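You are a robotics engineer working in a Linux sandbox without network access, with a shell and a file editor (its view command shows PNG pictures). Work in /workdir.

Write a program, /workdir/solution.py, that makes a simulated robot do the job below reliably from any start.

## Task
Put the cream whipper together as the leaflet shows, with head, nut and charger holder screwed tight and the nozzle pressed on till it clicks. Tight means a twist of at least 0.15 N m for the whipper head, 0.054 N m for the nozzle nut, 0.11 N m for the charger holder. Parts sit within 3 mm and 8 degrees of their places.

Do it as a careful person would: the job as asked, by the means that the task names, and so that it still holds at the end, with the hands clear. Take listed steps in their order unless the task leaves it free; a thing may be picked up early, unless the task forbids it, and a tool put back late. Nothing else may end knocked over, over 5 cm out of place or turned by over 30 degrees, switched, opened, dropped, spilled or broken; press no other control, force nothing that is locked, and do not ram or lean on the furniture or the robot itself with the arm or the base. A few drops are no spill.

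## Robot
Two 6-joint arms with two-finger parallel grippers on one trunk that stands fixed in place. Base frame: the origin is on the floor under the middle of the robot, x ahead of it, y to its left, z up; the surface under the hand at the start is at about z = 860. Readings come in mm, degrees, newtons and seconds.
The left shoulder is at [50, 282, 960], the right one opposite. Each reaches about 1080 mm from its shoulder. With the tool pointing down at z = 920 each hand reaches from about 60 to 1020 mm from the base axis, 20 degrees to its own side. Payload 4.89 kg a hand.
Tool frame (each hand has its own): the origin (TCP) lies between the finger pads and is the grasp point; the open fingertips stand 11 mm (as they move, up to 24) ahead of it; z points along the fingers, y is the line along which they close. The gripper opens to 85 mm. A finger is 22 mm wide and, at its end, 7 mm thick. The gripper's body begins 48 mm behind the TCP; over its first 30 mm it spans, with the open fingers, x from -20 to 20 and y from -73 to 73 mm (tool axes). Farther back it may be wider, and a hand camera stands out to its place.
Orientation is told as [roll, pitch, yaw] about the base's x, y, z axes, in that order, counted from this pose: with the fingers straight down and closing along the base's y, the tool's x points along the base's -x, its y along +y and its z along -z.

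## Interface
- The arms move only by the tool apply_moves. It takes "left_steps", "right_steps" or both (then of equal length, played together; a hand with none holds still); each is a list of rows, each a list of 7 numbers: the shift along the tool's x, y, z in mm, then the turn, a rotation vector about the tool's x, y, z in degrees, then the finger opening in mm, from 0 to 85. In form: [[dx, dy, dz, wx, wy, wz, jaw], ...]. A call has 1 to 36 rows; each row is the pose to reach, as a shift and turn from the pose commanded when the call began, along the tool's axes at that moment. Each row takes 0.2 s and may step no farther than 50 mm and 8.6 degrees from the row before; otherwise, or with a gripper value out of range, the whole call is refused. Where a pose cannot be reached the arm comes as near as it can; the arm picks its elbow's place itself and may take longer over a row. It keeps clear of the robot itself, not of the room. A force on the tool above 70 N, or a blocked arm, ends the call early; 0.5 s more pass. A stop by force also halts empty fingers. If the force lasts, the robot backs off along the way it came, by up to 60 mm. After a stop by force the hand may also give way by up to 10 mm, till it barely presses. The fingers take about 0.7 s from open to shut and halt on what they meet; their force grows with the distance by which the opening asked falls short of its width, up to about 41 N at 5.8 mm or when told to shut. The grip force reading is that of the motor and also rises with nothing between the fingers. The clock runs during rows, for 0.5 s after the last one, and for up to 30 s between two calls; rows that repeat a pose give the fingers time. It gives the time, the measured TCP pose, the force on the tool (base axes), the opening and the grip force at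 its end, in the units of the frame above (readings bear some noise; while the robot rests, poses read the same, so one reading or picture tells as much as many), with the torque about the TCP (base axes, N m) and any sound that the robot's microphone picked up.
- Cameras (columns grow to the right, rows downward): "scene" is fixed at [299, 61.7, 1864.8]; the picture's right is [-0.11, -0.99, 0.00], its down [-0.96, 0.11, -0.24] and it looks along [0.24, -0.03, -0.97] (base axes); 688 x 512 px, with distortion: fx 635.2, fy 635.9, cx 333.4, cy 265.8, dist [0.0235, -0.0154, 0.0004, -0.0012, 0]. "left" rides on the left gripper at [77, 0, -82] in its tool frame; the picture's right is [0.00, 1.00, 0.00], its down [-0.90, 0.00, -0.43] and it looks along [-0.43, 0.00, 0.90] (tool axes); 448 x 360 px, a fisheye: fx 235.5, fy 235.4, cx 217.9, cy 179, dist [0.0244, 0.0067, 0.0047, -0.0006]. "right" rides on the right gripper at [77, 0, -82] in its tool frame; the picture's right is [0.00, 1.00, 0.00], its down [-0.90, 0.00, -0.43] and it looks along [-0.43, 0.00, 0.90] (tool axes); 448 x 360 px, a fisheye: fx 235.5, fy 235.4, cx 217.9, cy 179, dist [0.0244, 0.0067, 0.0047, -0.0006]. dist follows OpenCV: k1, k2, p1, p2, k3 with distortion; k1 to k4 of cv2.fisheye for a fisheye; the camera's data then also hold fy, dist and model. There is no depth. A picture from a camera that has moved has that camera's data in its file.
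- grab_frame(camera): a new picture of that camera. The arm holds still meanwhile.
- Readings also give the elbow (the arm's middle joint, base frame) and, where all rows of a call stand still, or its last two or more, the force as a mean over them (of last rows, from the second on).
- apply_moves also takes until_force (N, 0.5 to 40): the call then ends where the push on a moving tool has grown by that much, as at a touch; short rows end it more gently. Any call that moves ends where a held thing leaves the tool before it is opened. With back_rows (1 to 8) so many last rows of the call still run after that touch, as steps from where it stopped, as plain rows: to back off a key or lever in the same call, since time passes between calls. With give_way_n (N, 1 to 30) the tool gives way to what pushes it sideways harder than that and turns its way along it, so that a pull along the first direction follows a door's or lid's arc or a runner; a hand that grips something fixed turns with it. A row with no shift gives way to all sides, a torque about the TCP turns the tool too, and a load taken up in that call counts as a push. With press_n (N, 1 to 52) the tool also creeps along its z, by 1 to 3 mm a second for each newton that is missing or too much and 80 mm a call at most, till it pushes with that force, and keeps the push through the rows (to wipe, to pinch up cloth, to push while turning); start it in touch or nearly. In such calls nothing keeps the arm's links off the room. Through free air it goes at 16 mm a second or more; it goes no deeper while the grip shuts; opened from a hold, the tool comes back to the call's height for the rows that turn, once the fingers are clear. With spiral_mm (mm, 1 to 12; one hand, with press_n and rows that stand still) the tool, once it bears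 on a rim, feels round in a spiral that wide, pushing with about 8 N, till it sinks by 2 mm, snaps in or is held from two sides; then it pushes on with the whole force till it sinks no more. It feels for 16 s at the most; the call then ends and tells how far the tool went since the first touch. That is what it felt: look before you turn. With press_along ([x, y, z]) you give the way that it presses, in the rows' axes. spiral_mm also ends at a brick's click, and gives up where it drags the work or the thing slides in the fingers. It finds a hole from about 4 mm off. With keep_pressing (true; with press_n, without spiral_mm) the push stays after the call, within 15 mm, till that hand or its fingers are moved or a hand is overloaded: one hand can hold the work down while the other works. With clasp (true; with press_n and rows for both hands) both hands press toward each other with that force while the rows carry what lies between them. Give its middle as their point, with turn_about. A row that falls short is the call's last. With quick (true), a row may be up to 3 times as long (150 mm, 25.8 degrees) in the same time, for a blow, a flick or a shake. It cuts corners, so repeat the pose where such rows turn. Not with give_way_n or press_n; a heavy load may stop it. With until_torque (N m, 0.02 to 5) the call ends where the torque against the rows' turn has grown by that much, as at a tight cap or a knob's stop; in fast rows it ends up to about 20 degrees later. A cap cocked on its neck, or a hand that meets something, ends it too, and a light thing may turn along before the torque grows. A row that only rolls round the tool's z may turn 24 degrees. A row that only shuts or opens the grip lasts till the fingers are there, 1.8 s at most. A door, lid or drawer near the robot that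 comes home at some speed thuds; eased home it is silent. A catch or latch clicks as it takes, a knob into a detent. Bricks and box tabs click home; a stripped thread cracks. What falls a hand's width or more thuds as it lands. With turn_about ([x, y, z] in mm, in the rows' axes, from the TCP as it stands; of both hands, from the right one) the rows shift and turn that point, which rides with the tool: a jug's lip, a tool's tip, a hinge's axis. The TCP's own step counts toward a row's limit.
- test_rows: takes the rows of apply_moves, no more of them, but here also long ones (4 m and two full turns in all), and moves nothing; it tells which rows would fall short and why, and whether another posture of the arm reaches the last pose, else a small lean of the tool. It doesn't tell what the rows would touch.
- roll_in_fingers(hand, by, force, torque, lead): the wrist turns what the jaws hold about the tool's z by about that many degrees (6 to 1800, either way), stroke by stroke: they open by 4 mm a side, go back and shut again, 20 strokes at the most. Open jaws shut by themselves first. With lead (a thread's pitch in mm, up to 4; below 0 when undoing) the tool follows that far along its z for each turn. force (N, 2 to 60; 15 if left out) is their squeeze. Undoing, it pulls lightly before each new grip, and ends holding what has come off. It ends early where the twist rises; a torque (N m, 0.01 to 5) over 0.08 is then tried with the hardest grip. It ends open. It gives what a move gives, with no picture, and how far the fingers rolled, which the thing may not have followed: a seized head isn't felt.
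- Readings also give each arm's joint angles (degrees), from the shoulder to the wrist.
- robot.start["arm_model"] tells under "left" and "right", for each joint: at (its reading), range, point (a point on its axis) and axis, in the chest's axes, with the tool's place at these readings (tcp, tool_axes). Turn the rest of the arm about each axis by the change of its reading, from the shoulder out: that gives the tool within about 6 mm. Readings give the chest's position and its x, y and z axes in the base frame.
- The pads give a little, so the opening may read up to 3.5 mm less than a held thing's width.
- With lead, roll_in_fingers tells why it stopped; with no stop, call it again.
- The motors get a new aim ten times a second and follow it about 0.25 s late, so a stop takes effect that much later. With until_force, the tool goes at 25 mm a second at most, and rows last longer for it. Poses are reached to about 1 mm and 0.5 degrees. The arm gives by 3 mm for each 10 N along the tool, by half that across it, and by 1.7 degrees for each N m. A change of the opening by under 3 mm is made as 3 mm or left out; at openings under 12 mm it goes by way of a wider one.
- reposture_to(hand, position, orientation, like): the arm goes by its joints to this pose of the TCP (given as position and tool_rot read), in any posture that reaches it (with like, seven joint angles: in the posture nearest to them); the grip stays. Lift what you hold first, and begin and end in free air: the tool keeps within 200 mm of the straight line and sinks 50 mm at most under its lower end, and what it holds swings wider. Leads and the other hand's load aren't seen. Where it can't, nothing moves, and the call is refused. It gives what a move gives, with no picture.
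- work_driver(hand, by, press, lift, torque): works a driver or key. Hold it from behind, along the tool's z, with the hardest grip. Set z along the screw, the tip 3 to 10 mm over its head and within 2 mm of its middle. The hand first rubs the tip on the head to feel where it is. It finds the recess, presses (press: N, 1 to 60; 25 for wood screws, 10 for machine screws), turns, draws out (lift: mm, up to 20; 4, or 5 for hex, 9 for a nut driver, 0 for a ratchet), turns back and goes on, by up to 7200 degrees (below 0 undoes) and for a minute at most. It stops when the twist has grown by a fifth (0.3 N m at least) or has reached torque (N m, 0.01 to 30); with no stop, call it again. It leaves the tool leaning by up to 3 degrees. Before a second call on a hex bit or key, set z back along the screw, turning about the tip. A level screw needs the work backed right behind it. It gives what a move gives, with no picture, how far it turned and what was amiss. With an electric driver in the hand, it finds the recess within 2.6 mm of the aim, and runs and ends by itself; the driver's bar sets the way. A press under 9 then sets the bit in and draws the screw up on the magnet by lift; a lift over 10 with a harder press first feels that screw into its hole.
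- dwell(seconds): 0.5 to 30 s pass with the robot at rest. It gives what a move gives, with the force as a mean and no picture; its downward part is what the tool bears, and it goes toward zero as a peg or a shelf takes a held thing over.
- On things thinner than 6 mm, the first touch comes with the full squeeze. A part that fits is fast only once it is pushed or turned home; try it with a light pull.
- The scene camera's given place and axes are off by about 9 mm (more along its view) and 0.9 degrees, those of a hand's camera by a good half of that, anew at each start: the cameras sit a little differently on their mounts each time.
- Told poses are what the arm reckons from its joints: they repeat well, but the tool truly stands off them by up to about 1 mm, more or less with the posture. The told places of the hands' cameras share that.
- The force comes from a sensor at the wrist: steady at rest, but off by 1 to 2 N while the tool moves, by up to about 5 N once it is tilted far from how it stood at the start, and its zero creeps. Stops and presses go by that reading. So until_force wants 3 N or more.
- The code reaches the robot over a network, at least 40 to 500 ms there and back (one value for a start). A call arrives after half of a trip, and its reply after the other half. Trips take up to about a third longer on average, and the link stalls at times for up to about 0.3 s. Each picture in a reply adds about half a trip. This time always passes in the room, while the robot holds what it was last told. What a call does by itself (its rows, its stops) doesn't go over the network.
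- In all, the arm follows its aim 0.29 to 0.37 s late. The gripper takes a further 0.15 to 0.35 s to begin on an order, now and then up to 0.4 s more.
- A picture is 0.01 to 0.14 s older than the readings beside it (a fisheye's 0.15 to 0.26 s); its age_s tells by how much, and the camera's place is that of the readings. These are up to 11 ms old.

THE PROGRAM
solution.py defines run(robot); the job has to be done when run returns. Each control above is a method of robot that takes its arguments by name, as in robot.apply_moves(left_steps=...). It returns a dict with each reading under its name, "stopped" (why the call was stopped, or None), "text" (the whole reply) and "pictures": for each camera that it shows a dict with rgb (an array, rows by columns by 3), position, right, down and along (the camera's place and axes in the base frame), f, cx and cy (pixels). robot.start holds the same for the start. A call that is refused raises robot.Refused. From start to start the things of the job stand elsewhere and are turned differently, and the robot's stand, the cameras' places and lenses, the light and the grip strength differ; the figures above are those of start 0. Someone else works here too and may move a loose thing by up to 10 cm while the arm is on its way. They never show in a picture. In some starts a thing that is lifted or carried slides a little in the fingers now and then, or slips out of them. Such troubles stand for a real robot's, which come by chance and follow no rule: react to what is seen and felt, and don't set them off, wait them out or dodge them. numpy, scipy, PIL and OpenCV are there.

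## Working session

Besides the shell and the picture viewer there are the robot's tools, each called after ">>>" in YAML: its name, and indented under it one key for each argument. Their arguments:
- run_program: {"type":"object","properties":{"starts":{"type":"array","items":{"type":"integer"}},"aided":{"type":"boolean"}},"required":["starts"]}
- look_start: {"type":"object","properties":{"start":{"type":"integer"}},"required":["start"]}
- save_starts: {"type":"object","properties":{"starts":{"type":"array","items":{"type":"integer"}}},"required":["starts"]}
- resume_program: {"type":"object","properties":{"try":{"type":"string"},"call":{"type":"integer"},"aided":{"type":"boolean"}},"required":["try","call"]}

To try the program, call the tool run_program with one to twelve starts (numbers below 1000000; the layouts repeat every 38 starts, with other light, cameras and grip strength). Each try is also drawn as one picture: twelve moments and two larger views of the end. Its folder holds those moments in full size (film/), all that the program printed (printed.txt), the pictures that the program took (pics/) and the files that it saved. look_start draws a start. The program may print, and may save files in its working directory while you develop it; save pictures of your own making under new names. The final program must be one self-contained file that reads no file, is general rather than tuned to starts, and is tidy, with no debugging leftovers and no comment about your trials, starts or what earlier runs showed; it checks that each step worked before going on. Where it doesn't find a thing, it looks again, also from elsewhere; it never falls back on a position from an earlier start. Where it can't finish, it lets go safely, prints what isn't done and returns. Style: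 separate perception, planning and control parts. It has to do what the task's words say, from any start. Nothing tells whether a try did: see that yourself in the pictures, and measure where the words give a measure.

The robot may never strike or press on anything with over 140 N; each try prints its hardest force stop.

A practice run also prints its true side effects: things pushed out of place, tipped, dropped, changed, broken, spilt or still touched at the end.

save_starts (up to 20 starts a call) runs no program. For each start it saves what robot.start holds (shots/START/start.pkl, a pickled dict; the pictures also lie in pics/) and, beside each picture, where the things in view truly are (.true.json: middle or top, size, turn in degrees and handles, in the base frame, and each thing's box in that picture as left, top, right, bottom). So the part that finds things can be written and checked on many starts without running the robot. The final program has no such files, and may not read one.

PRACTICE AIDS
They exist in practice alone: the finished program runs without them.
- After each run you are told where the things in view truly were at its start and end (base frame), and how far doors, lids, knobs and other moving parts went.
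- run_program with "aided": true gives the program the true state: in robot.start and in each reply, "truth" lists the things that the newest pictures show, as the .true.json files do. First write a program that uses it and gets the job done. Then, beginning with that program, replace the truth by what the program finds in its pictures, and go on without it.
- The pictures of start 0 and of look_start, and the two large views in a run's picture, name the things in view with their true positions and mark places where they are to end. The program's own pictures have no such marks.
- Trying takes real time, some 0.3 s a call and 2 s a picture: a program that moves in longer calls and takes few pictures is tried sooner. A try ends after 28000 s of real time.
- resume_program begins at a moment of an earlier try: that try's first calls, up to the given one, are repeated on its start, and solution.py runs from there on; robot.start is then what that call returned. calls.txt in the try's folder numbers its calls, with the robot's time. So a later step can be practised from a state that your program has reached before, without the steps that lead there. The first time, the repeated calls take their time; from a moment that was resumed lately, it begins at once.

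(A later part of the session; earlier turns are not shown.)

```bash
cd /workdir && cat src/f_arm.py src/e_plan.py
```

```text
# ======================================================================================
# Control
# ======================================================================================

class Link:
    """The robot and its newest readings."""

    def __init__(self, robot):
        self.robot, self.readings = robot, dict(robot.start)

    def call(self, control, **arguments):
        try:
            reply = getattr(self.robot, control)(**arguments)
        except self.robot.Refused as refusal:
            raise Setback(f"{control} was refused: {refusal}") from refusal
        self.readings.update(reply)
        return reply


class Arm:
    """Moves, grips and takes pictures with one arm."""

    MAX_ROWS = 36
    GIVE = 0.48

    def __init__(self, link, name):
        self.link, self.name, self.side = link, name, 1 if name == "left" else -1
        chest = Pose(link.readings["chest position"], np.transpose(link.readings["chest axes"]))
        self.kinematics = Kinematics(link.readings["arm_model"][name], chest)
        self.jaw, self.aim = 85.0, self.pose
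        self.mount, self.load, self.twin = np.zeros(6), None, parked_twin(self)

    def reading(self, what):
        return np.array(self.link.readings[f"{self.name}_{what}"], float)

    @property
    def pose(self):
        return Pose(self.reading("position"),
                    Rotation.from_euler("xyz", self.reading("tool_rot"), degrees=True).as_matrix() @ TOOL_DOWN)

    @property
    def angles(self):
        return self.reading("joint angles")[Kinematics.JOINTS]

    @property
    def opening(self):
        return float(self.reading("grip_width"))

    @property
    def twist(self):
        return float(self.reading("ft_torque")[2])

    def reaches(self, pose):
        return self.kinematics.solve(pose) is not None

    def stroke(self, angles):
        """How far the wrist can still turn clockwise from these joint angles."""
        return 169.0 + self.side * angles[5]

    def follow(self, poses, rest=1, **options):
        """Plays tool poses as rows; returns why they were stopped, or None."""
        count = self.MAX_ROWS - rest
        for first in range(0, len(poses), count):
            batch, base = poses[first:first + count], self.aim.inverse()
            rows = [[*map(float, step.p), *map(float, turn_vector(step.R)), self.jaw]
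                    for step in (base @ pose for pose in batch + batch[-1:] * rest)]
            stopped = self.link.call("apply_moves", **{f"{self.name}_steps": rows}, **options)["stopped"]
            self.aim = self.pose if stopped else batch[-1]
            self.check_load(stopped)
            if stopped:
                return stopped
        return None

    def check_load(self, stopped):
        """Raises a setback if the jaws have lost what they held."""
        if self.load is None:
            return
        if self.opening < grip_on(self.load).width - 7:
            name, self.load = self.load.shape.name, None
            raise Setback(f"the {name} has slipped out")
        if stopped and "left the tool" in stopped:
            self.follow([self.aim], rest=3)

    def move(self, *goals, stride=45.0, twist=8.0):
        """Goes through free air, straight from goal to goal."""
        poses, start, angles = [], self.aim, self.angles
        for goal in goals:
            leg = self.kinematics.path(start, angles, goal, stride, twist)
            if leg is None:
                raise Setback(f"the {self.name} arm can't reach there")
            poses, start, angles = poses + leg, goal, self.kinematics.solve(goal)
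        stopped = self.follow(poses)
        for _ in range(3):
            miss = goals[-1].inverse() @ self.pose
            off, askew = np.linalg.norm(miss.p), np.linalg.norm(turn_vector(miss.R))
            if not stopped and off < 1.3 and askew < 0.8:
                self.aim = self.aim @ Pose(0.3 * miss.p, turn(0.3 * turn_vector(miss.R)))
                break
            self.aim = self.pose
            if stopped or off > 10 or askew > 5:
                raise Setback(f"the {self.name} arm was held up")
            stopped = self.follow([goals[-1]])

    def rolled(self, angle, pace):
        """Poses that roll the tool clockwise about its own axis."""
        count = max(1, int(np.ceil(abs(angle) / pace)))
        return [self.aim.spun(angle * k / count) for k in range(1, count + 1)]

    def roll_toward(self, goal):
        angle = self.stroke(self.angles) - self.stroke(self.kinematics.solve(goal))
        if self.follow(self.rolled(angle, 23)):
            raise Setback(f"the {self.name} wrist was held up")

    def set_jaw(self, opening):
        self.jaw = float(np.clip(opening, 0, 85))
        self.follow([self.aim], rest=0)
        return self.opening

    def feel(self, start, step, force=3.0, pace=1.2):
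        """Creeps from a pose by a step in the base frame; True if it ended at a touch."""
        count = max(1, int(np.ceil(np.linalg.norm(step) / pace)))
        return bool(self.follow([start.shifted(step * k / count) for k in range(1, count + 1)], until_force=force))

    def press(self, poses, force, **options):
        """Plays rows while pushing along the tool; the push stays until the hand is eased."""
        stopped = self.follow(poses, press_n=force, **options)
        if not stopped:
            self.aim = self.aim.at_height(self.pose.p[2] - self.GIVE * self.reading("ft_force")[2])
        return stopped

    def ease(self):
        self.follow([self.aim.at_height(self.pose.p[2])])

    def view(self):
        picture = self.link.call("grab_frame", camera=self.name)["pictures"][self.name]
        return View(picture, self.mount, self.pose, self.opening)


CAMERA_AT = np.array([77.0, 0.0, -82.0])
LINK_RADIUS = 62.0
PICK_LEAN, LEANS = 30.0, (0, 20, -20, -35, -50)
LAST_STROKE, FULL_STROKE = 50.0, 360.0
LYING_STATIONS = {"tube": (3, 12), "head": (3,), "nut": (1.5, -2), "nozzle": (1.5, 5, -4, 14),
                  "charger": (24, 32, 40), "holder": (20, 32, 42, 4)}

# A way to take a part; a transfer also has the tool pose in which the part is set down again.
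Plan = namedtuple("Plan", "merit arm grasp release", defaults=[None])


def hand_boxes(opening):
    """Lowest and highest corners, in the tool's frame, of boxes round the gripper and its camera."""
    half, tip, wide = opening / 2, fingertip(opening), 63 + 0.14 * opening
    finger = [[(-11, half, tip - 38), (11, half + 7.5, tip)], [(-14, half, tip - 45), (14, half + 19, tip - 28)]]
    knuckle = [[(-21, half / 2, -50), (21, min(73, half + 42), tip - 45)]]
    body = [[(-22, -wide, -95), (22, wide, -49)], [(-40, -22, -160), (40, 22, -76)],
            [(-31, -35, -160), (31, 35, -76)], [CAMERA_AT - (55, 24, 45), CAMERA_AT + (25, 24, 22)]]
    boxes = [np.multiply(pair, [1, side, 1]) for pair in (finger, knuckle) for side in (1, -1)] + [body]
    return np.sort(np.concatenate(boxes), axis=1)


def corners_of(boxes):
    return np.array([corner for box in boxes for corner in itertools.product(*box.T)])


def spine(arm, angles):
    """Points along the middle of the arm, from the elbow to the gripper."""
    tool, joints, _ = arm.kinematics.forward(angles)
    chain = [joints[2], joints[3], joints[4], joints[5] - tool.axis * 100, joints[5] - tool.axis * 30]
    return np.vstack([np.linspace(a, b, int(np.linalg.norm(b - a) / 50) + 2) for a, b in zip(chain, chain[1:])])


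def parking(arm):
    return tool_pose([330, arm.side * 450, 1200])


def parked_twin(arm):
    """Points along the other arm, which is this one's mirror image, as it stands parked."""
    angles = arm.kinematics.solve(parking(arm))
    tool, joints, _ = arm.kinematics.forward(angles)
    ends = [np.linspace(joints[1], joints[2], 9), np.linspace(joints[5], tool.p, 4)]
    return np.vstack([spine(arm, angles), *ends]) * [1, -1, 1]


def arm_skin(arm, tool, opening):
    """Points on the arm and its hand in a tool pose."""
    hand = [list(itertools.product(*(np.linspace(low, high, int((high - low) / 10) + 2) for low, high in box.T)))
            for box in hand_boxes(opening)]
    ball = LINK_RADIUS * unit(list(itertools.product((-1, -0.3, 0.3, 1), repeat=3)))
    return np.vstack([tool.to_world(np.vstack(hand)), *(spine(arm, arm.kinematics.solve(tool))[:, None] + ball)])


def clearance(arm, tool, opening, obstacles, load=None):
    """The least gap between the arm, with what it holds, and the obstacles; very low if out of reach."""
    angles = arm.kinematics.solve(tool)
    if angles is None:
        return -1000.0
    boxes = hand_boxes(opening)
    gaps = [tool.to_world(corners_of(boxes[4:]))[:, 2].min() - BOARD_TOP]
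    if load is not None:
        boxes = np.concatenate([boxes, [[load.skin.min(axis=0), load.skin.max(axis=0)]]])
    near = tool.to_local(obstacles)
    near = near[(np.abs(near - [0, 0, -40]) < 170).all(axis=1)]
    if len(near):
        gaps.append(np.maximum(boxes[:, None, 0] - near, near - boxes[:, None, 1]).max(axis=2).min())
    links = spine(arm, angles)
    gaps += [cdist(links, obstacles[::3]).min() - LINK_RADIUS, links[:, 2].min() - LINK_RADIUS - BOARD_TOP,
             cdist(links, arm.twin).min() - 2.3 * LINK_RADIUS]
    return float(min(gaps))


def way_up(tool):
    """The steepest direction in which the open fingers slide off a part."""
    closing = tool.R[:, 1]
    return unit(Z - closing * closing[2])


def access(arm, tool, opening, obstacles, enough=12.0):
    """The least gap in a tool pose and on the way up from it, as far as it matters."""
    room = enough
    for rise in (0, 25, 55, 90):
        room = min(room, clearance(arm, tool.shifted(way_up(tool) * rise), opening, obstacles))
        if room < -8:
            break
    return room


def ease_of(arm, tool, wound=False):
    """A small bonus for poses on the arm's own side, with the wrist mid-range or wound back for screwing."""
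    angles = arm.kinematics.solve(tool)
    if angles is None:
        return 0.0
    return arm.side * tool.p[1] / 150 - ((arm.stroke(angles) - (320 if wound else 169)) / 150) ** 2


def headroom(arm, scene, opening):
    """The nearest tool pose straight above in which the jaws can go to an opening without meeting anything."""
    obstacles, widths = scene.obstacles(), np.linspace(arm.opening, opening, 5)
    poses = (arm.aim.shifted(way_up(arm.aim) * rise) for rise in range(0, 121, 12))
    return next((pose for pose in poses if all(clearance(arm, pose, w, obstacles) > 5 for w in widths)), arm.aim)


def route(arm, scene, goal):
    """Waypoints to a goal: up, across above everything in the way, and down."""
    start, obstacles, load = arm.aim, scene.obstacles(), arm.load
    far = flat_distance(start.p, goal.p) > 110
    above, room = (17, 3) if not far else (85, 20) if load is None else (17, 10)
    hanging = np.vstack([corners_of(hand_boxes(arm.opening))] + ([] if load is None else [load.skin]))

    def raised(pose, z):
        heights = np.arange(max(z, pose.p[2]), pose.p[2] - 1e-6, -10)
        return next((pose.at_height(h) for h in heights if arm.reaches(pose.at_height(h))), pose)

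    def clear(pose):
        return (pose.to_world(hanging)[:, 2].min() > BOARD_TOP + above
                and clearance(arm, pose, arm.opening, obstacles, load) > room)

    lowest = min(start.p[2], goal.p[2]) if far else max(start.p[2], goal.p[2])
    for z in np.arange(lowest, 1270, 12):
        up, over = raised(start, z), raised(goal, z)
        angles = arm.kinematics.solve(up)
        path = arm.kinematics.path(up, arm.angles if angles is None else angles, over, 25, 15)
        if path and all(clear(pose) for pose in path[:-1]):
            return [pose for pose, end in ((up, start), (over, goal)) if pose.p[2] > end.p[2] + 0.5] + [goal]
    raise Setback(f"the {arm.name} arm finds no free way")


def plan_ascent(arm, scene, goal):
    """A low tool pose beside the whipper from which the held part is raised to the goal, or None.

    It lies well inside the board, so that a part that slips out has a short fall and stays in reach.
    """
    obstacles, bottle = scene.obstacles(), scene.parts["bottle"].pose.p
    held, there = arm.load.carried_by(arm.aim).middle, arm.load.carried_by(goal)
    spots = [bottle + radius * heading(angle) for radius in (70, 90, 108, 135) for angle in range(0, 360, 20)]
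    spots.sort(key=lambda p: flat_distance(p, bottle) + flat_distance(p, held) / 2 + 2 * max(0, 95 - scene.leeway(p)))
    poses = (goal.shifted(spot + Z * height - [*there.middle[:2], there.bottom])
             for spot in spots[:40] for height in (25, 55))
    free = (pose for pose in poses if all(clearance(arm, pose.at_height(z), arm.opening, obstacles, arm.load) > 12
                                          for z in np.linspace(pose.p[2], goal.p[2], 7)))
    for pose in itertools.islice(free, 5):
        with contextlib.suppress(Setback):
            if max(way.p[2] for way in route(arm, scene, pose)) < pose.p[2] + 70:
                return pose
    return None


def viewpoints(arm, scene, thing, count):
    """Tool poses that show a thing close up from different sides, past whatever the hand holds."""
    obstacles = scene.obstacles()
    if thing.shape.name in scene.fitted:
        others, top = [], max(thing.top, scene.top - 25)
    else:
        others, top = scene.others(thing.shape.name), thing.top
    hang, back = (0, 0) if arm.load is None else (arm.load.top - 12, 45)
    best = (0, [])
    for rise in (35, 55, 80, 110, 145, 185):
        good = []
        for yaw in range(0, 360, 30):
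            tool = tool_pose([*thing.middle[:2], top + hang + rise], yaw).shifted(heading(yaw) * back)
            hidden = np.any([other.hides(thing.face, tool.to_world(CAMERA_AT)) for other in others], axis=0)
            if hidden.mean() < 0.2 and clearance(arm, tool, arm.opening, obstacles, arm.load) > 10:
                good.append((arm.kinematics.solve(tool)[5], tool))
        for choice in itertools.combinations(sorted(good, key=lambda entry: entry[0]), count):
            rolls = np.array([roll for roll, _ in choice])
            spread = min(np.diff(rolls).min(), 360 - np.ptp(rolls), 118) - np.abs(rolls).max() / 30
            best = max(best, (spread, choice), key=lambda entry: entry[0])
        if best[0] > 80:
            break
    if not best[1]:
        raise Setback(f"the {arm.name} camera gets no view of the {thing.shape.name}")
    choice = sorted(best[1], key=lambda entry: entry[0], reverse=bool(arm.angles[5] > 0))
    return [tool for _, tool in choice]


def standing_grasp(thing, yaw, lean=0.0, height=None):
    """Jaws on a standing part; leaning ones take a low rim by their lower corners."""
    grip, tool = GRIPS[thing.shape.name], tool_pose([0, 0, 0], yaw, lean)
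    corner = 9 * np.sign(lean) if thing.shape in (TUBE, GASKET) else 0
    height = max(grip.height if height is None else height, 0 if corner else 1 + 11 * abs(tool.R[2, 0]))
    return tool.shifted(thing.pose.p + Z * height - tool.to_world([corner, -grip.off_centre, fingertip(grip.width)]))


def lying_grasp(thing, station, lean, roll, facing=-1):
    """Jaws across a lying part, their leading corner that far from its foot, rolled about its axis."""
    axis, grip = thing.pose.axis, GRIPS[thing.shape.name]
    tool = tool_pose([0, 0, 0], bearing(facing * axis), lean + facing * thing.shape.recline)
    tool = tool.turned(axis * roll, np.zeros(3))
    tips = tool.to_world([(x, y * (grip.opening / 2 + 7), fingertip(grip.width)) for x in (-11, 11) for y in (-1, 1)])
    on_axis, up = thing.pose.p + axis * (station - (tips @ axis).min()), np.cross(facing * axis, tool.R[:, 1])
    lowest = max(thing.bottom + 1.3, thing.middle[2] - 9)
    return tool.shifted(on_axis + up * (lowest - on_axis[2] - tips[:, 2].min()) / up[2])


def end_grasp(thing, aside, lean, side):
    """Jaws on both ends of a lying part, that far beside its axis."""
    yaw, tip = bearing(thing.pose.axis) + 90 * side, fingertip(thing.shape.height)
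    tool = tool_pose(thing.middle + heading(yaw) * aside, yaw, lean)
    return tool.at_height(max(thing.bottom + 1.3, thing.middle[2] - 9) + 11 * abs(tool.R[2, 0])) @ Pose(-Z * tip)


def with_lever(thing, obstacles):
    """The obstacles, and what stands out from the part itself."""
    outside = np.hypot(*thing.shape.skin[:, :2].T) > thing.shape.radius + 1
    return np.vstack([obstacles, thing.skin[outside]])


def room_to_grip(arm, grasp, thing, obstacles, enough=12.0):
    """The least gap while the open jaws come down round a part and shut on it."""
    grip = grip_on(thing.seen_from(grasp))
    room = access(arm, grasp, grip.opening, obstacles, enough)
    return room if room < -8 else min(room, clearance(arm, grasp, grip.width, obstacles) + 1)


def plan_pick(arms, scene, thing):
    """The best way to take a standing part such that the same arm can also fit it."""
    name, plans = thing.shape.name, []
    obstacles, above = with_lever(thing, scene.obstacles(name)), scene.home(name).shifted(Z * (SEATS[name].entry + 20))
    for arm in arms:
        if not any(arm.reaches(standing_grasp(above, yaw)) for yaw in (0, 90)):
            continue
        for lean in (0, 15, -15, 28, -28) if name == "charger" else (0,):
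            for yaw in range(0, 360, 10):
                grasp = standing_grasp(thing, yaw, lean)
                room = room_to_grip(arm, grasp, thing, obstacles)
                ease = ease_of(arm, grasp, name in THREADS) + arm.side * above.pose.p[1] / 150
                plans += [Plan(room + ease - abs(lean) / 5, arm, grasp)] * int(room > 0)
            if any(plan.merit > 8 for plan in plans):
                break
    return max(plans, key=lambda plan: plan.merit, default=None)


def plan_shift(arms, scene, thing):
    """A transfer, with a leaning hand, of a standing part that an upright hand can't get at."""
    obstacles = with_lever(thing, scene.obstacles(thing.shape.name))
    grasps = [(abs(lean) / 15, standing_grasp(thing, yaw, lean)) for lean in LEANS[1:] for yaw in range(0, 360, 12)]
    plan = best_plan(roomy_grasps(arms, thing, grasps, obstacles), thing.shape.name, -2)
    release = plan_set_down(plan.arm, scene, thing.seen_from(plan.grasp), thing.middle)
    if release is None:
        raise Setback(f"there is no room to set the {thing.shape.name} down")
    return plan._replace(release=release)


def roomy_grasps(arms, thing, grasps, obstacles):
    """Plans for (cost, grasp) pairs; the cheap ones are tried first, till dearer ones can't be better."""
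    plans = []
    for cost, grasp in sorted(grasps, key=lambda pair: pair[0]):
        if any(plan.merit > 5.5 - cost / 2 for plan in plans):
            break
        plans += [Plan(room_to_grip(arm, grasp, thing, obstacles, 5) + ease_of(arm, grasp) / 4 - cost / 2, arm, grasp)
                  for arm in arms]
    return plans


def best_plan(plans, name, least=-8):
    plan = max(plans, key=lambda plan: plan.merit, default=None)
    if plan is None or plan.merit < least:
        raise Setback(f"no hand gets at the {name}")
    return plan


def free_spots(scene, name, near):
    """Places on the board with room all round, the handiest first."""
    grid = level_grid(scene.board, (90, 360), 30).reshape(-1, 3)
    room = cdist(grid[:, :2], np.vstack([thing.skin for thing in scene.others(name)])[::3, :2]).min(axis=1)
    from_whipper = np.linalg.norm(grid - scene.parts["bottle"].pose.p, axis=1)
    cost = (np.linalg.norm(grid - near, axis=1) / 2 + np.abs(from_whipper - 190) + 4 * np.maximum(0, 85 - room)
            + 2 * np.maximum(0, np.abs(scene.board.to_local(grid)[:, 0] + 15) - 45))
    spots = []
    for i in np.argsort(cost):
        if room[i] > max(45, PARTS[name].radius + 25) and all(flat_distance(grid[i], spot) > 50 for spot in spots):
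            spots.append(grid[i])
    return spots[:20]


def plan_set_down(arm, scene, load, near):
    """A tool pose that stands the held part on a free spot, or None."""
    name, obstacles = load.shape.name, scene.obstacles(load.shape.name)
    for spot in free_spots(scene, name, near):
        poses = [upright(spot, yaw) @ load.pose.inverse() for yaw in range(0, 360, 15)]
        for pose in sorted(filter(arm.reaches, poses), key=arm.kinematics.slack, reverse=True):
            if (access(arm, pose, GRIPS[name].opening, obstacles) > 8 and arm.kinematics.slack(pose) > 15
                    and arm.reaches(pose.shifted(Z * 150))):
                return pose
    return None


def leaning_grasps(arms, thing, obstacles):
    """The ways to take a lying part from which it can be stood up, the best first."""
    name, plans = thing.shape.name, []
    for arm, (rank, station), roll in itertools.product(arms, enumerate(LYING_STATIONS[name]), (0, 10, -10)):
        if 0 < station < 35 and not (roll and name == "nut"):
            grasp = lying_grasp(thing, station, PICK_LEAN, roll)
            room = room_to_grip(arm, grasp, thing, obstacles)
            if room > 3:
                plans.append(Plan(room + ease_of(arm, grasp) - rank - abs(roll) / 2, arm, grasp))
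    return sorted(plans, key=lambda plan: -plan.merit)


def plan_erect(arms, scene, thing):
    """A way to take a lying part with a leaning hand and stand it up, or None.

    The charger hardly stands on its neck, so it goes straight to its seat instead.
    """
    for plan in leaning_grasps(arms, thing, with_lever(thing, scene.obstacles(thing.shape.name)))[:4]:
        load = thing.seen_from(plan.grasp)
        if thing.shape is CHARGER:
            if max((way.merit for way in insertions(plan.arm, scene, load)), default=0) > 4:
                return plan
        else:
            release = plan_set_down(plan.arm, scene, load, thing.middle)
            if release is not None:
                return plan._replace(release=release)
    return None


def relay_grasps(thing):
    """(cost, grasp, the part's pose with its x to what is to be up) for laying a part down elsewhere."""
    shape = thing.shape
    if thing.upside_down:
        laid = lying(shape, np.zeros(3), 0)
        hold = laid.pose.inverse() @ lying_grasp(laid, shape.height / 2 - 7, PICK_LEAN - shape.recline, 0, facing=1)
        frames = map(thing.pose.spun, range(0, 360, 10))
        return [(0, frame @ hold, frame) for frame in frames
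                if frame.to_local(thing.skin)[:, 0].min() > -shape.radius - 0.5]
    across = itertools.product(enumerate(LYING_STATIONS[shape.name]), LEANS, (0, 12, -12), (1, -1))
    grasps = [(rank / 2 + abs(roll) / 2 + abs(lean) / 15, lying_grasp(thing, station, lean, roll, facing))
              for (rank, station), lean, roll, facing in across]
    grasps += [(3 + abs(aside) / 4 + abs(lean) / 15, end_grasp(thing, aside, lean, side))
               for aside, lean, side in itertools.product((0, 4, -4), LEANS[:4], (1, -1)) if shape is not HEAD]
    return [(cost, grasp, along(thing.pose.p, thing.pose.axis)) for cost, grasp in grasps]


def plan_relay(arms, scene, thing):
    """A transfer that lays a badly placed or overturned part down where it can be stood up."""
    name, obstacles, grasps = thing.shape.name, scene.obstacles(thing.shape.name), relay_grasps(thing)
    plan = best_plan(roomy_grasps(arms, thing, [way[:2] for way in grasps], with_lever(thing, obstacles)), name, -2)
    hold = next(frame.inverse() @ grasp for _, grasp, frame in grasps if grasp is plan.grasp)
    for spot in free_spots(scene, name, thing.middle):
        for azimuth in scene.board.yaw + np.array([0, 45, -45, 90, -90, 135, -135, 180]):
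            laid = [lying(thing.shape, spot, azimuth + error) for error in (0, 12, -12)]
            if (room_to_grip(plan.arm, laid[0].pose @ hold, laid[0], obstacles) > 8
                    and all(leaning_grasps(arms, outcome, obstacles) for outcome in laid)):
                return plan._replace(release=laid[0].pose @ hold)
    raise Setback(f"there is no room to turn the {name}")


def at_the_edge(scene):
    """The lying parts that could roll off the board, the nearest to its edge first."""
    leeway = {name: scene.leeway(thing.middle) for name, thing in scene.parts.items() if not thing.standing}
    return [name for name in sorted(leeway, key=leeway.get) if -3 < leeway[name] < 14]


def plan_handling(arms, scene, name):
    """The next thing to do with a loose part so that it ends standing in a hand."""
    thing = scene.parts[name]
    if thing.standing:
        return plan_pick(arms, scene, thing) or plan_shift(arms, scene, thing)
    return (None if thing.upside_down else plan_erect(arms, scene, thing)) or plan_relay(arms, scene, thing)


def insertions(arm, scene, load):
    """The ways to hold a part on its seat: best with the wrist wound back if it is to be screwed."""
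    name = load.shape.name
    obstacles, home, plans = scene.obstacles(name), scene.home(name).pose, []
    for yaw in range(0, 360, 5 if name in THREADS else 15):
        tool = upright(home.p, yaw) @ load.pose.inverse()
        if arm.reaches(tool.shifted(Z * (SEATS[name].entry + 20))) and arm.reaches(tool):
            angles = arm.kinematics.solve(tool)
            if name in THREADS:
                merit = arm.stroke(angles)
            else:
                merit = access(arm, tool, GRIPS[name].opening, obstacles) - abs(angles[5] - arm.angles[5]) / 150
            plans.append(Plan(merit, arm, tool))
    return plans


def plan_insertion(arm, scene):
    return best_plan(insertions(arm, scene, arm.load), arm.load.shape.name, least=-50).grasp


def plan_regrip(arm, scene, name, wanted=FULL_STROKE, extra=()):
    """A grasp on a part that sits on its seat, with as much of the wanted stroke left as can be."""
    thing, plans = scene.parts[name], []
    obstacles, height = np.vstack([with_lever(thing, scene.obstacles(name)), *extra]), GRIPS[name].height
    if name in THREADS:
        height = max(height, THREADS[name].lowest + scene.home(name).pose.p[2] - thing.pose.p[2])
    for yaw in range(0, 360, 6):
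        grasp = standing_grasp(thing, yaw, height=height)
        angles = arm.kinematics.solve(grasp)
        if angles is not None and arm.stroke(angles) > min(wanted, 150):
            swept = [grasp] if wanted > 90 else [grasp.spun(wanted * k / 2) for k in range(3)]
            room = min(clearance(arm, pose.shifted(Z * 4), GRIPS[name].opening, obstacles) for pose in swept)
            plans.append(Plan(min(room, 9) + min(arm.stroke(angles), wanted) / 60 - abs(angles[5]) / 500, arm, grasp))
    return best_plan(plans, name)


def plan_steadying(arms, scene, name):
    """A grasp on the bottle from the side that leaves the other hand room to screw a part, or None."""
    bottle, plans = scene.parts["bottle"], []
    obstacles, loose = scene.obstacles("bottle"), scene.obstacles(*scene.fitted, name)
    for arm, (lean, height), yaw in itertools.product(arms, ((58, 88), (66, 92), (60, 70)), range(0, 360, 12)):
        grasp = tool_pose(bottle.pose.p + Z * height, yaw, lean) @ Pose(-Z * 7)
        if arm.reaches(grasp):
            before = grasp.shifted(-heading(yaw) * 62)
            room = min(clearance(arm, grasp, 85, obstacles) + 4, access(arm, before, 85, obstacles),
                       clearance(arm, grasp.shifted(-heading(yaw) * 30), 85, obstacles))
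            if room > 7:
                spare = min(25, *(clearance(arm, pose, 85, loose) for pose in (grasp, before)))
                slack = min(arm.kinematics.slack(grasp), 40)
                plans.append(Plan(room + spare / 3 + slack / 8 - 3 * arm.side * heading(yaw)[1], arm, grasp, before))
    for plan in sorted(plans, key=lambda plan: -plan.merit)[:30]:
        other, skin = next(arm for arm in arms if arm is not plan.arm), arm_skin(plan.arm, plan.grasp, 62)
        with contextlib.suppress(Setback):
            regrip = plan_regrip(other, scene, name, extra=[skin])
            angles = np.arange(0, other.stroke(other.kinematics.solve(regrip.grasp)), 30)
            swept = map(regrip.grasp.spun, angles)
            if regrip.merit > 1 and all(access(other, pose, GRIPS[name].opening, skin) > 6 for pose in swept):
                return plan
    return None


def plan_fingering(arm, scene, name, tips, opening, turns=(0,)):
    """Upright tool poses with the fingertips at a point, turned against each other by the given angles."""
    obstacles, plans = scene.obstacles(name, "bottle", "tube"), []
    for yaw in range(0, 360, 15):
        poses = [tool_pose(tips + Z * fingertip(opening), yaw + angle) for angle in turns]
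        plans.append(Plan(min(access(arm, pose, opening, obstacles) + ease_of(arm, pose) for pose in poses), arm, poses))
    return best_plan(plans, name).grasp
```

>>> run_program:
  starts: [49,51,54,77,82,83,86,88,80,76]
  aided: true

```text
start 49: the program ran to its end; ended at 2139 s after 837 calls; force stops 0; side effects: cw holder on the floor; picture: runs/036_start49/film.png
truly, at the start (base frame, mm): whipper bottle middle [429.0, 54.0, 939.0], turned -159.0 degrees; measuring tube middle [380.0, 145.0, 898.0], turned 174.0 degrees; head gasket middle [410.0, 333.0, 892.0], turned -89.0 degrees; gas charger middle [464.0, -114.0, 904.0], turned -114.0 degrees; whipper head middle [506.0, 330.0, 894.0], turned -16.0 degrees; nozzle nut middle [486.0, -158.0, 881.0], turned 109.0 degrees; piping nozzle middle [380.0, -148.0, 880.0], turned -179.0 degrees; charger holder middle [340.0, -76.0, 885.0], turned -150.0 degrees; walnut middle [651.0, -188.0, 879.0], turned 144.0 degrees; walnut middle [655.0, -227.0, 880.0], turned 98.0 degrees; dairy board middle [464.0, 114.0, 875.0], turned -89.0 degrees; walnut middle [702.0, -183.0, 880.0], turned 123.0 degrees; walnut middle [658.0, -266.0, 880.0], turned 113.0 degrees; leaflet middle [705.0, 118.0, 993.0], turned -89.0 degrees; walnut middle [691.0, -227.0, 879.0], turned 134.0 degrees; juice glass middle [649.0, 387.0, 903.0], turned 91.0 degrees
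truly, at the end (base frame, mm): whipper bottle middle [432.0, 51.0, 939.0], turned -175.0 degrees; gas charger middle [464.0, -114.0, 904.0], turned -114.0 degrees; whipper head middle [439.0, 47.0, 1019.0], turned -119.0 degrees; nozzle nut middle [440.0, 66.0, 1040.0], turned -166.0 degrees; piping nozzle middle [407.0, 241.0, 880.0], turned 135.0 degrees; raclette cheese slice middle [376.0, 713.0, 868.0]; cheese plate middle [414.0, 714.0, 864.0], turned 91.0 degrees; raclette cheese slice middle [452.0, 714.0, 868.0]; juice glass middle [648.0, 487.0, 903.0], turned 91.0 degrees; juice glass middle [649.0, 387.0, 903.0], turned 91.0 degrees
DROP holder
holder: the holder has slipped out
DROP head
head: the head has slipped out
head: the right arm was held up
head: the head has slipped out
head: the head does not go onto its seat
head: the head has shifted
nut: the nut did not meet its seat
nut: the nut has shifted
nut: the nut did not meet its seat
nut: the nut did not meet its seat
nut: the nut has shifted
nut: the nut did not sit right
Stopped: the nut could not be fitted. Not fitted: nut, nozzle, charger, holder.
END 837 2138.6 nut

start 51: the program ran to its end; ended at 1468 s after 687 calls; force stops 0; side effects: none; picture: runs/036_start51/film.png
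truly, at the start (base frame, mm): whipper bottle middle [548.0, 16.0, 939.0], turned -41.0 degrees; measuring tube middle [407.0, 169.0, 898.0], turned 56.0 degrees; head gasket middle [465.0, 296.0, 892.0], turned -93.0 degrees; gas charger middle [470.0, -190.0, 904.0], turned 4.0 degrees; whipper head middle [580.0, 254.0, 894.0], turned 178.0 degrees; nozzle nut middle [406.0, 98.0, 881.0], turned -93.0 degrees; piping nozzle middle [522.0, -82.0, 880.0], turned 127.0 degrees; charger holder middle [428.0, 1.0, 886.0], turned -117.0 degrees; dairy board middle [505.0, 74.0, 875.0], turned -93.0 degrees; walnut middle [680.0, -254.0, 879.0], turned 140.0 degrees; walnut middle [681.0, -293.0, 880.0], turned 94.0 degrees; leaflet middle [755.0, 48.0, 993.0], turned -93.0 degrees; walnut middle [682.0, -332.0, 880.0], turned 109.0 degrees; walnut middle [731.0, -252.0, 880.0], turned 119.0 degrees
truly, at the end (base frame, mm): whipper bottle middle [549.0, 9.0, 939.0], turned -45.0 degrees; gas charger middle [471.0, -190.0, 904.0], turned 4.0 degrees; whipper head middle [548.0, 1.0, 1019.0], turned 171.0 degrees; nozzle nut middle [566.0, 6.0, 1040.0], turned 74.0 degrees; piping nozzle middle [484.0, -56.0, 880.0], turned 140.0 degrees; charger holder middle [427.0, -2.0, 886.0], turned -114.0 degrees; raclette cheese slice middle [468.0, 664.0, 868.0]; cheese plate middle [506.0, 662.0, 864.0], turned 87.0 degrees; raclette cheese slice middle [544.0, 660.0, 868.0]
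DROP gasket
gasket: the gasket has slipped out
DROP head
head: the head has slipped out
DROP nut
nut: the nut has slipped out
nut: no hand gets at the nut
nut: no hand gets at the nut
nut: no hand gets at the nut
nut: the nut did not sit right
DROP nozzle
nozzle: the nozzle has slipped out
nozzle: the right arm finds no free way
nozzle: the right arm finds no free way
nozzle: the right arm finds no free way
nozzle: the right arm finds no free way
nozzle: the right arm finds no free way
Stopped: the nozzle could not be fitted. Not fitted: nozzle, charger, holder.
END 687 1468.1 nut

start 54: the program ran to its end; ended at 485 s after 231 calls; force stops 0; side effects: none; picture: runs/036_start54/film.png
truly, at the start (base frame, mm): whipper bottle middle [586.0, -121.0, 939.0], turned 50.0 degrees; measuring tube middle [562.0, -207.0, 898.0], turned 167.0 degrees; head gasket middle [505.0, 151.0, 892.0], turned -85.0 degrees; gas charger middle [694.0, -216.0, 904.0], turned 83.0 degrees; whipper head middle [626.0, 165.0, 894.0], turned -112.0 degrees; nozzle nut middle [683.0, -309.0, 881.0], turned -55.0 degrees; piping nozzle middle [472.0, -350.0, 880.0], turned -24.0 degrees; charger holder middle [488.0, -209.0, 886.0], turned 109.0 degrees; dairy board middle [572.0, -65.0, 875.0], turned -85.0 degrees
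truly, at the end (base frame, mm): whipper bottle middle [586.0, -120.0, 939.0], turned 51.0 degrees; measuring tube middle [586.0, -121.0, 991.0], turned -179.0 degrees; head gasket middle [533.0, -149.0, 874.0], turned 12.0 degrees; gas charger middle [694.0, -216.0, 904.0], turned 83.0 degrees; whipper head middle [626.0, 165.0, 894.0], turned -112.0 degrees; nozzle nut middle [686.0, -307.0, 881.0], turned 34.0 degrees; piping nozzle middle [534.0, -315.0, 891.0], turned -45.0 degrees; charger holder middle [488.0, -206.0, 886.0], turned 100.0 degrees; raclette cheese slice middle [449.0, 549.0, 868.0]; cheese plate middle [487.0, 552.0, 864.0], turned 95.0 degrees; raclette cheese slice middle [525.0, 555.0, 868.0]
truly, parts that move: linen drawer slides from 0 (shut) to 361 (open) mm: 0 at the start, 0 to 0 on the way, 0 at the end; fondue fork drawer slides from 0 (shut) to 361 (open) mm: 0 at the start, 0 to 0 on the way, 0 at the end
DROP gasket
gasket: the gasket has slipped out
gasket: the gasket did not sit right
gasket: the gasket is not on the whipper
gasket: the jaws did not close on the gasket as they should
gasket: the jaws did not close on the gasket as they should
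gasket: the jaws did not close on the gasket as they should
Stopped: the gasket could not be fitted. Not fitted: gasket, head, nut, nozzle, charger, holder.
END 231 485.4 tube

start 77: the program ran to its end; ended at 523 s after 262 calls; force stops 0; side effects: none; picture: runs/036_start77/film.png
truly, at the start (base frame, mm): whipper bottle middle [510.0, -42.0, 939.0], turned 153.0 degrees; measuring tube middle [409.0, -238.0, 898.0], turned -52.0 degrees; head gasket middle [406.0, 120.0, 892.0], turned -92.0 degrees; gas charger middle [360.0, -294.0, 904.0], turned 168.0 degrees; whipper head middle [525.0, -163.0, 894.0], turned -88.0 degrees; nozzle nut middle [409.0, -316.0, 881.0], turned -16.0 degrees; piping nozzle middle [321.0, -26.0, 880.0], turned 61.0 degrees; charger holder middle [545.0, -315.0, 886.0], turned 40.0 degrees; dairy board middle [448.0, -102.0, 875.0], turned -92.0 degrees; leaflet middle [689.0, -111.0, 993.0], turned -92.0 degrees
truly, at the end (base frame, mm): whipper bottle middle [510.0, -42.0, 939.0], turned 153.0 degrees; measuring tube middle [510.0, -41.0, 991.0], turned -37.0 degrees; head gasket middle [467.0, -2.0, 874.0], turned -96.0 degrees; gas charger middle [360.0, -294.0, 904.0], turned 168.0 degrees; whipper head middle [525.0, -163.0, 894.0], turned -88.0 degrees; nozzle nut middle [410.0, -313.0, 881.0], turned 74.0 degrees; piping nozzle middle [390.0, -129.0, 891.0], turned 91.0 degrees; charger holder middle [548.0, -314.0, 886.0], turned 25.0 degrees; raclette cheese slice middle [392.0, 501.0, 868.0]; cheese plate middle [430.0, 499.0, 864.0], turned 88.0 degrees; raclette cheese slice middle [468.0, 498.0, 868.0]; raclette pan middle [575.0, 465.0, 871.0], turned -2.0 degrees; walnut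 middle [620.0, -453.0, 880.0], turned 95.0 degrees; walnut middle [618.0, -414.0, 879.0], turned 141.0 degrees; walnut middle [622.0, -492.0, 880.0], turned 110.0 degrees
truly, parts that move: fondue warmer heat dial turns from 0 (shut) to 90 (open) degrees: 0 at the start, 0 to 0 on the way, 0 at the end
gasket: the gasket has slipped out
DROP gasket
gasket: the gasket has slipped out
gasket: the jaws did not close on the gasket as they should
gasket: the jaws did not close on the gasket as they should
gasket: the jaws did not close on the gasket as they should
gasket: the jaws did not close on the gasket as they should
Stopped: the gasket could not be fitted. Not fitted: gasket, head, nut, nozzle, charger, holder.
END 262 522.7 tube

start 82: the program ran to its end; ended at 1292 s after 516 calls; force stops 0; side effects: none; picture: runs/036_start82/film.png
truly, at the start (base frame, mm): whipper bottle middle [528.0, 40.0, 939.0], turned -59.0 degrees; measuring tube middle [465.0, 127.0, 898.0], turned 95.0 degrees; head gasket middle [531.0, 328.0, 892.0], turned -89.0 degrees; gas charger middle [664.0, 43.0, 904.0], turned 38.0 degrees; whipper head middle [661.0, 364.0, 894.0], turned -138.0 degrees; nozzle nut middle [481.0, -124.0, 881.0], turned -2.0 degrees; piping nozzle middle [610.0, 2.0, 880.0], turned 37.0 degrees; charger holder middle [681.0, -129.0, 886.0], turned -171.0 degrees; juice glass middle [770.0, 384.0, 903.0], turned 91.0 degrees; juice glass middle [767.0, 484.0, 903.0], turned 91.0 degrees; dairy board middle [586.0, 109.0, 875.0], turned -89.0 degrees
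truly, at the end (base frame, mm): whipper bottle middle [528.0, 38.0, 939.0], turned -62.0 degrees; gas charger middle [665.0, 43.0, 904.0], turned 38.0 degrees; whipper head middle [522.0, 44.0, 1019.0], turned 50.0 degrees; nozzle nut middle [517.0, 25.0, 1040.0], turned -138.0 degrees; piping nozzle middle [559.0, -136.0, 880.0], turned -179.0 degrees; charger holder middle [681.0, -135.0, 886.0], turned -91.0 degrees; walnut middle [779.0, -231.0, 880.0], turned 98.0 degrees; dairy board middle [586.0, 109.0, 875.0], turned -89.0 degrees; walnut middle [783.0, -270.0, 880.0], turned 114.0 degrees; nut tray middle [824.0, -225.0, 875.0], turned 91.0 degrees; walnut middle [816.0, -269.0, 879.0], turned 107.0 degrees; walnut middle [862.0, -236.0, 880.0], turned 145.0 degrees; walnut middle [870.0, -271.0, 880.0], turned 89.0 degrees; leaflet middle [828.0, 115.0, 993.0], turned -89.0 degrees; hazelnut cup middle [801.0, -460.0, 898.0], turned -119.0 degrees; leaf plate middle [991.0, -121.0, 867.0], turned 91.0 degrees
DROP tube
tube: the tube has slipped out
DROP head
head: the head has slipped out
DROP nut
nut: the nut has slipped out
nozzle: the jaws did not close on the nozzle as they should
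nozzle: the fingers met something on the way down
nozzle: the left arm finds no free way
nozzle: the left arm finds no free way
nozzle: the left arm finds no free way
nozzle: the left arm finds no free way
Stopped: the nozzle could not be fitted. Not fitted: nozzle, charger, holder.
END 516 1291.6 nut

start 83: the program ran to its end; ended at 1623 s after 766 calls; force stops 0; side effects: none; picture: runs/036_start83/film.png
truly, at the start (base frame, mm): whipper bottle middle [525.0, 98.0, 939.0], turned 41.0 degrees; measuring tube middle [405.0, 176.0, 898.0], turned 61.0 degrees; head gasket middle [481.0, 256.0, 892.0], turned -90.0 degrees; gas charger middle [433.0, -108.0, 904.0], turned 8.0 degrees; whipper head middle [614.0, 257.0, 894.0], turned -179.0 degrees; nozzle nut middle [528.0, -104.0, 881.0], turned -47.0 degrees; piping nozzle middle [455.0, -234.0, 880.0], turned 54.0 degrees; charger holder middle [409.0, -50.0, 886.0], turned -150.0 degrees; juice glass middle [722.0, 306.0, 903.0], turned 90.0 degrees; juice glass middle [722.0, 406.0, 903.0], turned 90.0 degrees
truly, at the end (base frame, mm): whipper bottle middle [524.0, 95.0, 939.0], turned 32.0 degrees; whipper head middle [525.0, 87.0, 1019.0], turned -173.0 degrees; nozzle nut middle [541.0, 97.0, 1040.0], turned 38.0 degrees; piping nozzle middle [541.0, 97.0, 1062.0], turned -29.0 degrees; charger holder middle [510.0, 93.0, 1065.0], turned 16.0 degrees; raclette cheese slice middle [454.0, 637.0, 868.0]; cheese plate middle [492.0, 636.0, 864.0], turned 90.0 degrees; raclette cheese slice middle [530.0, 636.0, 868.0]
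truly, parts that move: fondue fork drawer slides from 0 (shut) to 361 (open) mm: 0 at the start, 0 to 0 on the way, 0 at the end
DROP gasket
gasket: the gasket has slipped out
DROP head
head: the head has slipped out
DROP nut
nut: the nut has slipped out
DROP nozzle
nozzle: the nozzle has slipped out
DROP charger
charger: the charger has slipped out
The whipper is put together.
END 766 1622.5 holder

start 86: the program ran to its end; ended at 1610 s after 731 calls; force stops 0; side effects: none; picture: runs/036_start86/film.png
truly, at the start (base frame, mm): whipper bottle middle [641.0, -40.0, 939.0], turned 162.0 degrees; measuring tube middle [611.0, -168.0, 898.0], turned 72.0 degrees; head gasket middle [562.0, 246.0, 892.0], turned -92.0 degrees; gas charger middle [508.0, 147.0, 904.0], turned -121.0 degrees; whipper head middle [677.0, 73.0, 894.0], turned 134.0 degrees; nozzle nut middle [534.0, -179.0, 881.0], turned -148.0 degrees; piping nozzle middle [666.0, -251.0, 880.0], turned 81.0 degrees; charger holder middle [486.0, 32.0, 886.0], turned 44.0 degrees; dairy board middle [604.0, 24.0, 875.0], turned -92.0 degrees
truly, at the end (base frame, mm): whipper bottle middle [641.0, -44.0, 939.0], turned 158.0 degrees; gas charger middle [628.0, -41.0, 1059.0], turned -107.0 degrees; whipper head middle [640.0, -52.0, 1019.0], turned 167.0 degrees; nozzle nut middle [658.0, -48.0, 1040.0], turned -98.0 degrees; piping nozzle middle [658.0, -48.0, 1062.0], turned 135.0 degrees; charger holder middle [628.0, -41.0, 1065.0], turned 139.0 degrees; raclette cheese slice middle [551.0, 608.0, 868.0]
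DROP head
head: the head has slipped out
DROP nut
nut: the nut has slipped out
nut: the nut has shifted
DROP nozzle
nozzle: the right arm was held up
DROP holder
holder: the holder has slipped out
The whipper is put together.
END 731 1609.4 holder

start 88: the program ran to its end; ended at 727 s after 321 calls; force stops 0; side effects: cw nut on the floor; picture: runs/036_start88/film.png
truly, at the start (base frame, mm): whipper bottle middle [448.0, 20.0, 939.0], turned 178.0 degrees; measuring tube middle [508.0, 162.0, 898.0], turned 121.0 degrees; head gasket middle [430.0, 148.0, 892.0], turned -94.0 degrees; gas charger middle [367.0, -18.0, 904.0], turned 176.0 degrees; whipper head middle [563.0, 34.0, 894.0], turned 17.0 degrees; nozzle nut middle [316.0, -333.0, 881.0], turned -97.0 degrees; piping nozzle middle [438.0, -179.0, 880.0], turned 146.0 degrees; charger holder middle [518.0, -244.0, 886.0], turned 128.0 degrees; juice glass middle [676.0, 200.0, 903.0], turned 87.0 degrees; juice glass middle [682.0, 300.0, 903.0], turned 87.0 degrees; orange half middle [791.0, 198.0, 892.0], turned 87.0 degrees; orange half middle [796.0, 283.0, 892.0], turned 87.0 degrees; leaflet middle [713.0, -73.0, 993.0], turned -93.0 degrees; breakfast board middle [795.0, 271.0, 867.0], turned 87.0 degrees; dairy board middle [466.0, -75.0, 875.0], turned -94.0 degrees; orange half middle [801.0, 368.0, 892.0], turned 87.0 degrees
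truly, at the end (base frame, mm): whipper bottle middle [449.0, 19.0, 939.0], turned -179.0 degrees; measuring tube middle [449.0, 17.0, 991.0], turned 117.0 degrees; head gasket middle [449.0, 15.0, 1011.0], turned -65.0 degrees; gas charger middle [367.0, -18.0, 904.0], turned 176.0 degrees; whipper head middle [545.0, -112.0, 892.0], turned 114.0 degrees; nozzle nut middle [-83.0, -1434.0, 9.0], turned 135.0 degrees; piping nozzle middle [437.0, -181.0, 880.0], turned -122.0 degrees; charger holder middle [513.0, -241.0, 886.0], turned 144.0 degrees; raclette cheese slice middle [427.0, 544.0, 868.0]; cheese plate middle [465.0, 542.0, 864.0], turned 87.0 degrees; raclette cheese slice middle [503.0, 540.0, 868.0]; raclette pan middle [609.0, 505.0, 871.0], turned -3.0 degrees; walnut middle [638.0, -453.0, 880.0], turned 109.0 degrees; walnut middle [637.0, -414.0, 880.0], turned 93.0 degrees
DROP tube
tube: the tube has slipped out
DROP head
head: the head has slipped out
gasket: the gasket is not on the whipper
gasket: the fingers met something on the way down
head: no hand gets at the head
head: no hand gets at the head
head: no hand gets at the head
head: the head is no longer where it was
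head: the head is no longer where it was
Stopped: the head could not be fitted. Not fitted: head, nut, nozzle, charger, holder.
END 321 726.8 gasket

start 80: the program ran to its end; ended at 604 s after 266 calls; force stops 0; side effects: none; picture: runs/036_start80/film.png
truly, at the start (base frame, mm): whipper bottle middle [581.0, 209.0, 939.0], turned 98.0 degrees; measuring tube middle [414.0, 261.0, 898.0], turned 26.0 degrees; head gasket middle [438.0, 355.0, 892.0], turned -82.0 degrees; gas charger middle [359.0, 273.0, 892.0], turned -53.0 degrees; whipper head middle [518.0, 381.0, 894.0], turned 49.0 degrees; nozzle nut middle [426.0, 38.0, 881.0], turned 83.0 degrees; piping nozzle middle [471.0, 18.0, 880.0], turned 50.0 degrees; charger holder middle [486.0, -124.0, 886.0], turned 71.0 degrees; raclette cheese slice middle [356.0, 727.0, 868.0]; juice glass middle [654.0, 538.0, 903.0], turned 98.0 degrees; cheese plate middle [393.0, 733.0, 864.0], turned 98.0 degrees; raclette cheese slice middle [431.0, 738.0, 868.0]; juice glass middle [668.0, 439.0, 903.0], turned 98.0 degrees; dairy board middle [519.0, 144.0, 875.0], turned -82.0 degrees; raclette pan middle [542.0, 725.0, 871.0], turned 8.0 degrees
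truly, at the end (base frame, mm): whipper bottle middle [581.0, 209.0, 939.0], turned 98.0 degrees; measuring tube middle [582.0, 209.0, 991.0], turned -16.0 degrees; head gasket middle [541.0, 256.0, 874.0], turned 137.0 degrees; gas charger middle [359.0, 273.0, 892.0], turned -53.0 degrees; whipper head middle [518.0, 381.0, 894.0], turned 49.0 degrees; nozzle nut middle [429.0, 38.0, 881.0], turned -2.0 degrees; piping nozzle middle [473.0, 17.0, 880.0], turned -30.0 degrees; charger holder middle [486.0, -122.0, 886.0], turned 90.0 degrees; cheese plate middle [393.0, 733.0, 864.0], turned 98.0 degrees
DROP tube
tube: the tube has slipped out
DROP gasket
gasket: the gasket has slipped out
gasket: the fingers met something on the way down
gasket: the jaws did not close on the gasket as they should
gasket: the jaws did not close on the gasket as they should
gasket: the jaws did not close on the gasket as they should
gasket: the jaws did not close on the gasket as they should
Stopped: the gasket could not be fitted. Not fitted: gasket, head, nut, nozzle, charger, holder.
END 266 604.3 tube

start 76: the program ran to its end; ended at 767 s after 336 calls; force stops 0; side effects: none; picture: runs/036_start76/film.png
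truly, at the start (base frame, mm): whipper bottle middle [648.0, -42.0, 939.0], turned -42.0 degrees; measuring tube middle [496.0, -57.0, 898.0], turned -6.0 degrees; head gasket middle [586.0, 216.0, 892.0], turned -101.0 degrees; gas charger middle [545.0, -138.0, 904.0], turned -82.0 degrees; whipper head middle [635.0, 119.0, 894.0], turned 113.0 degrees; nozzle nut middle [454.0, -238.0, 881.0], turned 27.0 degrees; piping nozzle middle [469.0, -198.0, 880.0], turned 129.0 degrees; charger holder middle [636.0, -244.0, 886.0], turned -3.0 degrees; dairy board middle [594.0, -9.0, 875.0], turned -101.0 degrees; leaflet middle [834.0, -70.0, 993.0], turned -101.0 degrees; walnut middle [716.0, -358.0, 879.0], turned 132.0 degrees; walnut middle [712.0, -397.0, 880.0], turned 86.0 degrees; walnut middle [767.0, -363.0, 880.0], turned 111.0 degrees; walnut middle [707.0, -436.0, 880.0], turned 101.0 degrees; walnut middle [747.0, -404.0, 879.0], turned 122.0 degrees; nut tray middle [757.0, -401.0, 875.0], turned 79.0 degrees
truly, at the end (base frame, mm): whipper bottle middle [648.0, -42.0, 939.0], turned -42.0 degrees; measuring tube middle [648.0, -44.0, 991.0], turned 18.0 degrees; head gasket middle [649.0, -46.0, 1011.0], turned -138.0 degrees; gas charger middle [545.0, -138.0, 904.0], turned -82.0 degrees; whipper head middle [626.0, 145.0, 894.0], turned -178.0 degrees; nozzle nut middle [456.0, -241.0, 881.0], turned -62.0 degrees; piping nozzle middle [471.0, -197.0, 880.0], turned 42.0 degrees; charger holder middle [641.0, -244.0, 886.0], turned 1.0 degrees
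tube: the tube is no longer where it was
head: the head has slipped out
DROP head
head: the head has slipped out
head: the head has slipped out
head: the jaws did not close on the head as they should
head: the jaws did not close on the head as they should
head: the head is no longer where it was
Stopped: the head could not be fitted. Not fitted: head, nut, nozzle, charger, holder.
END 336 766.9 gasket
```

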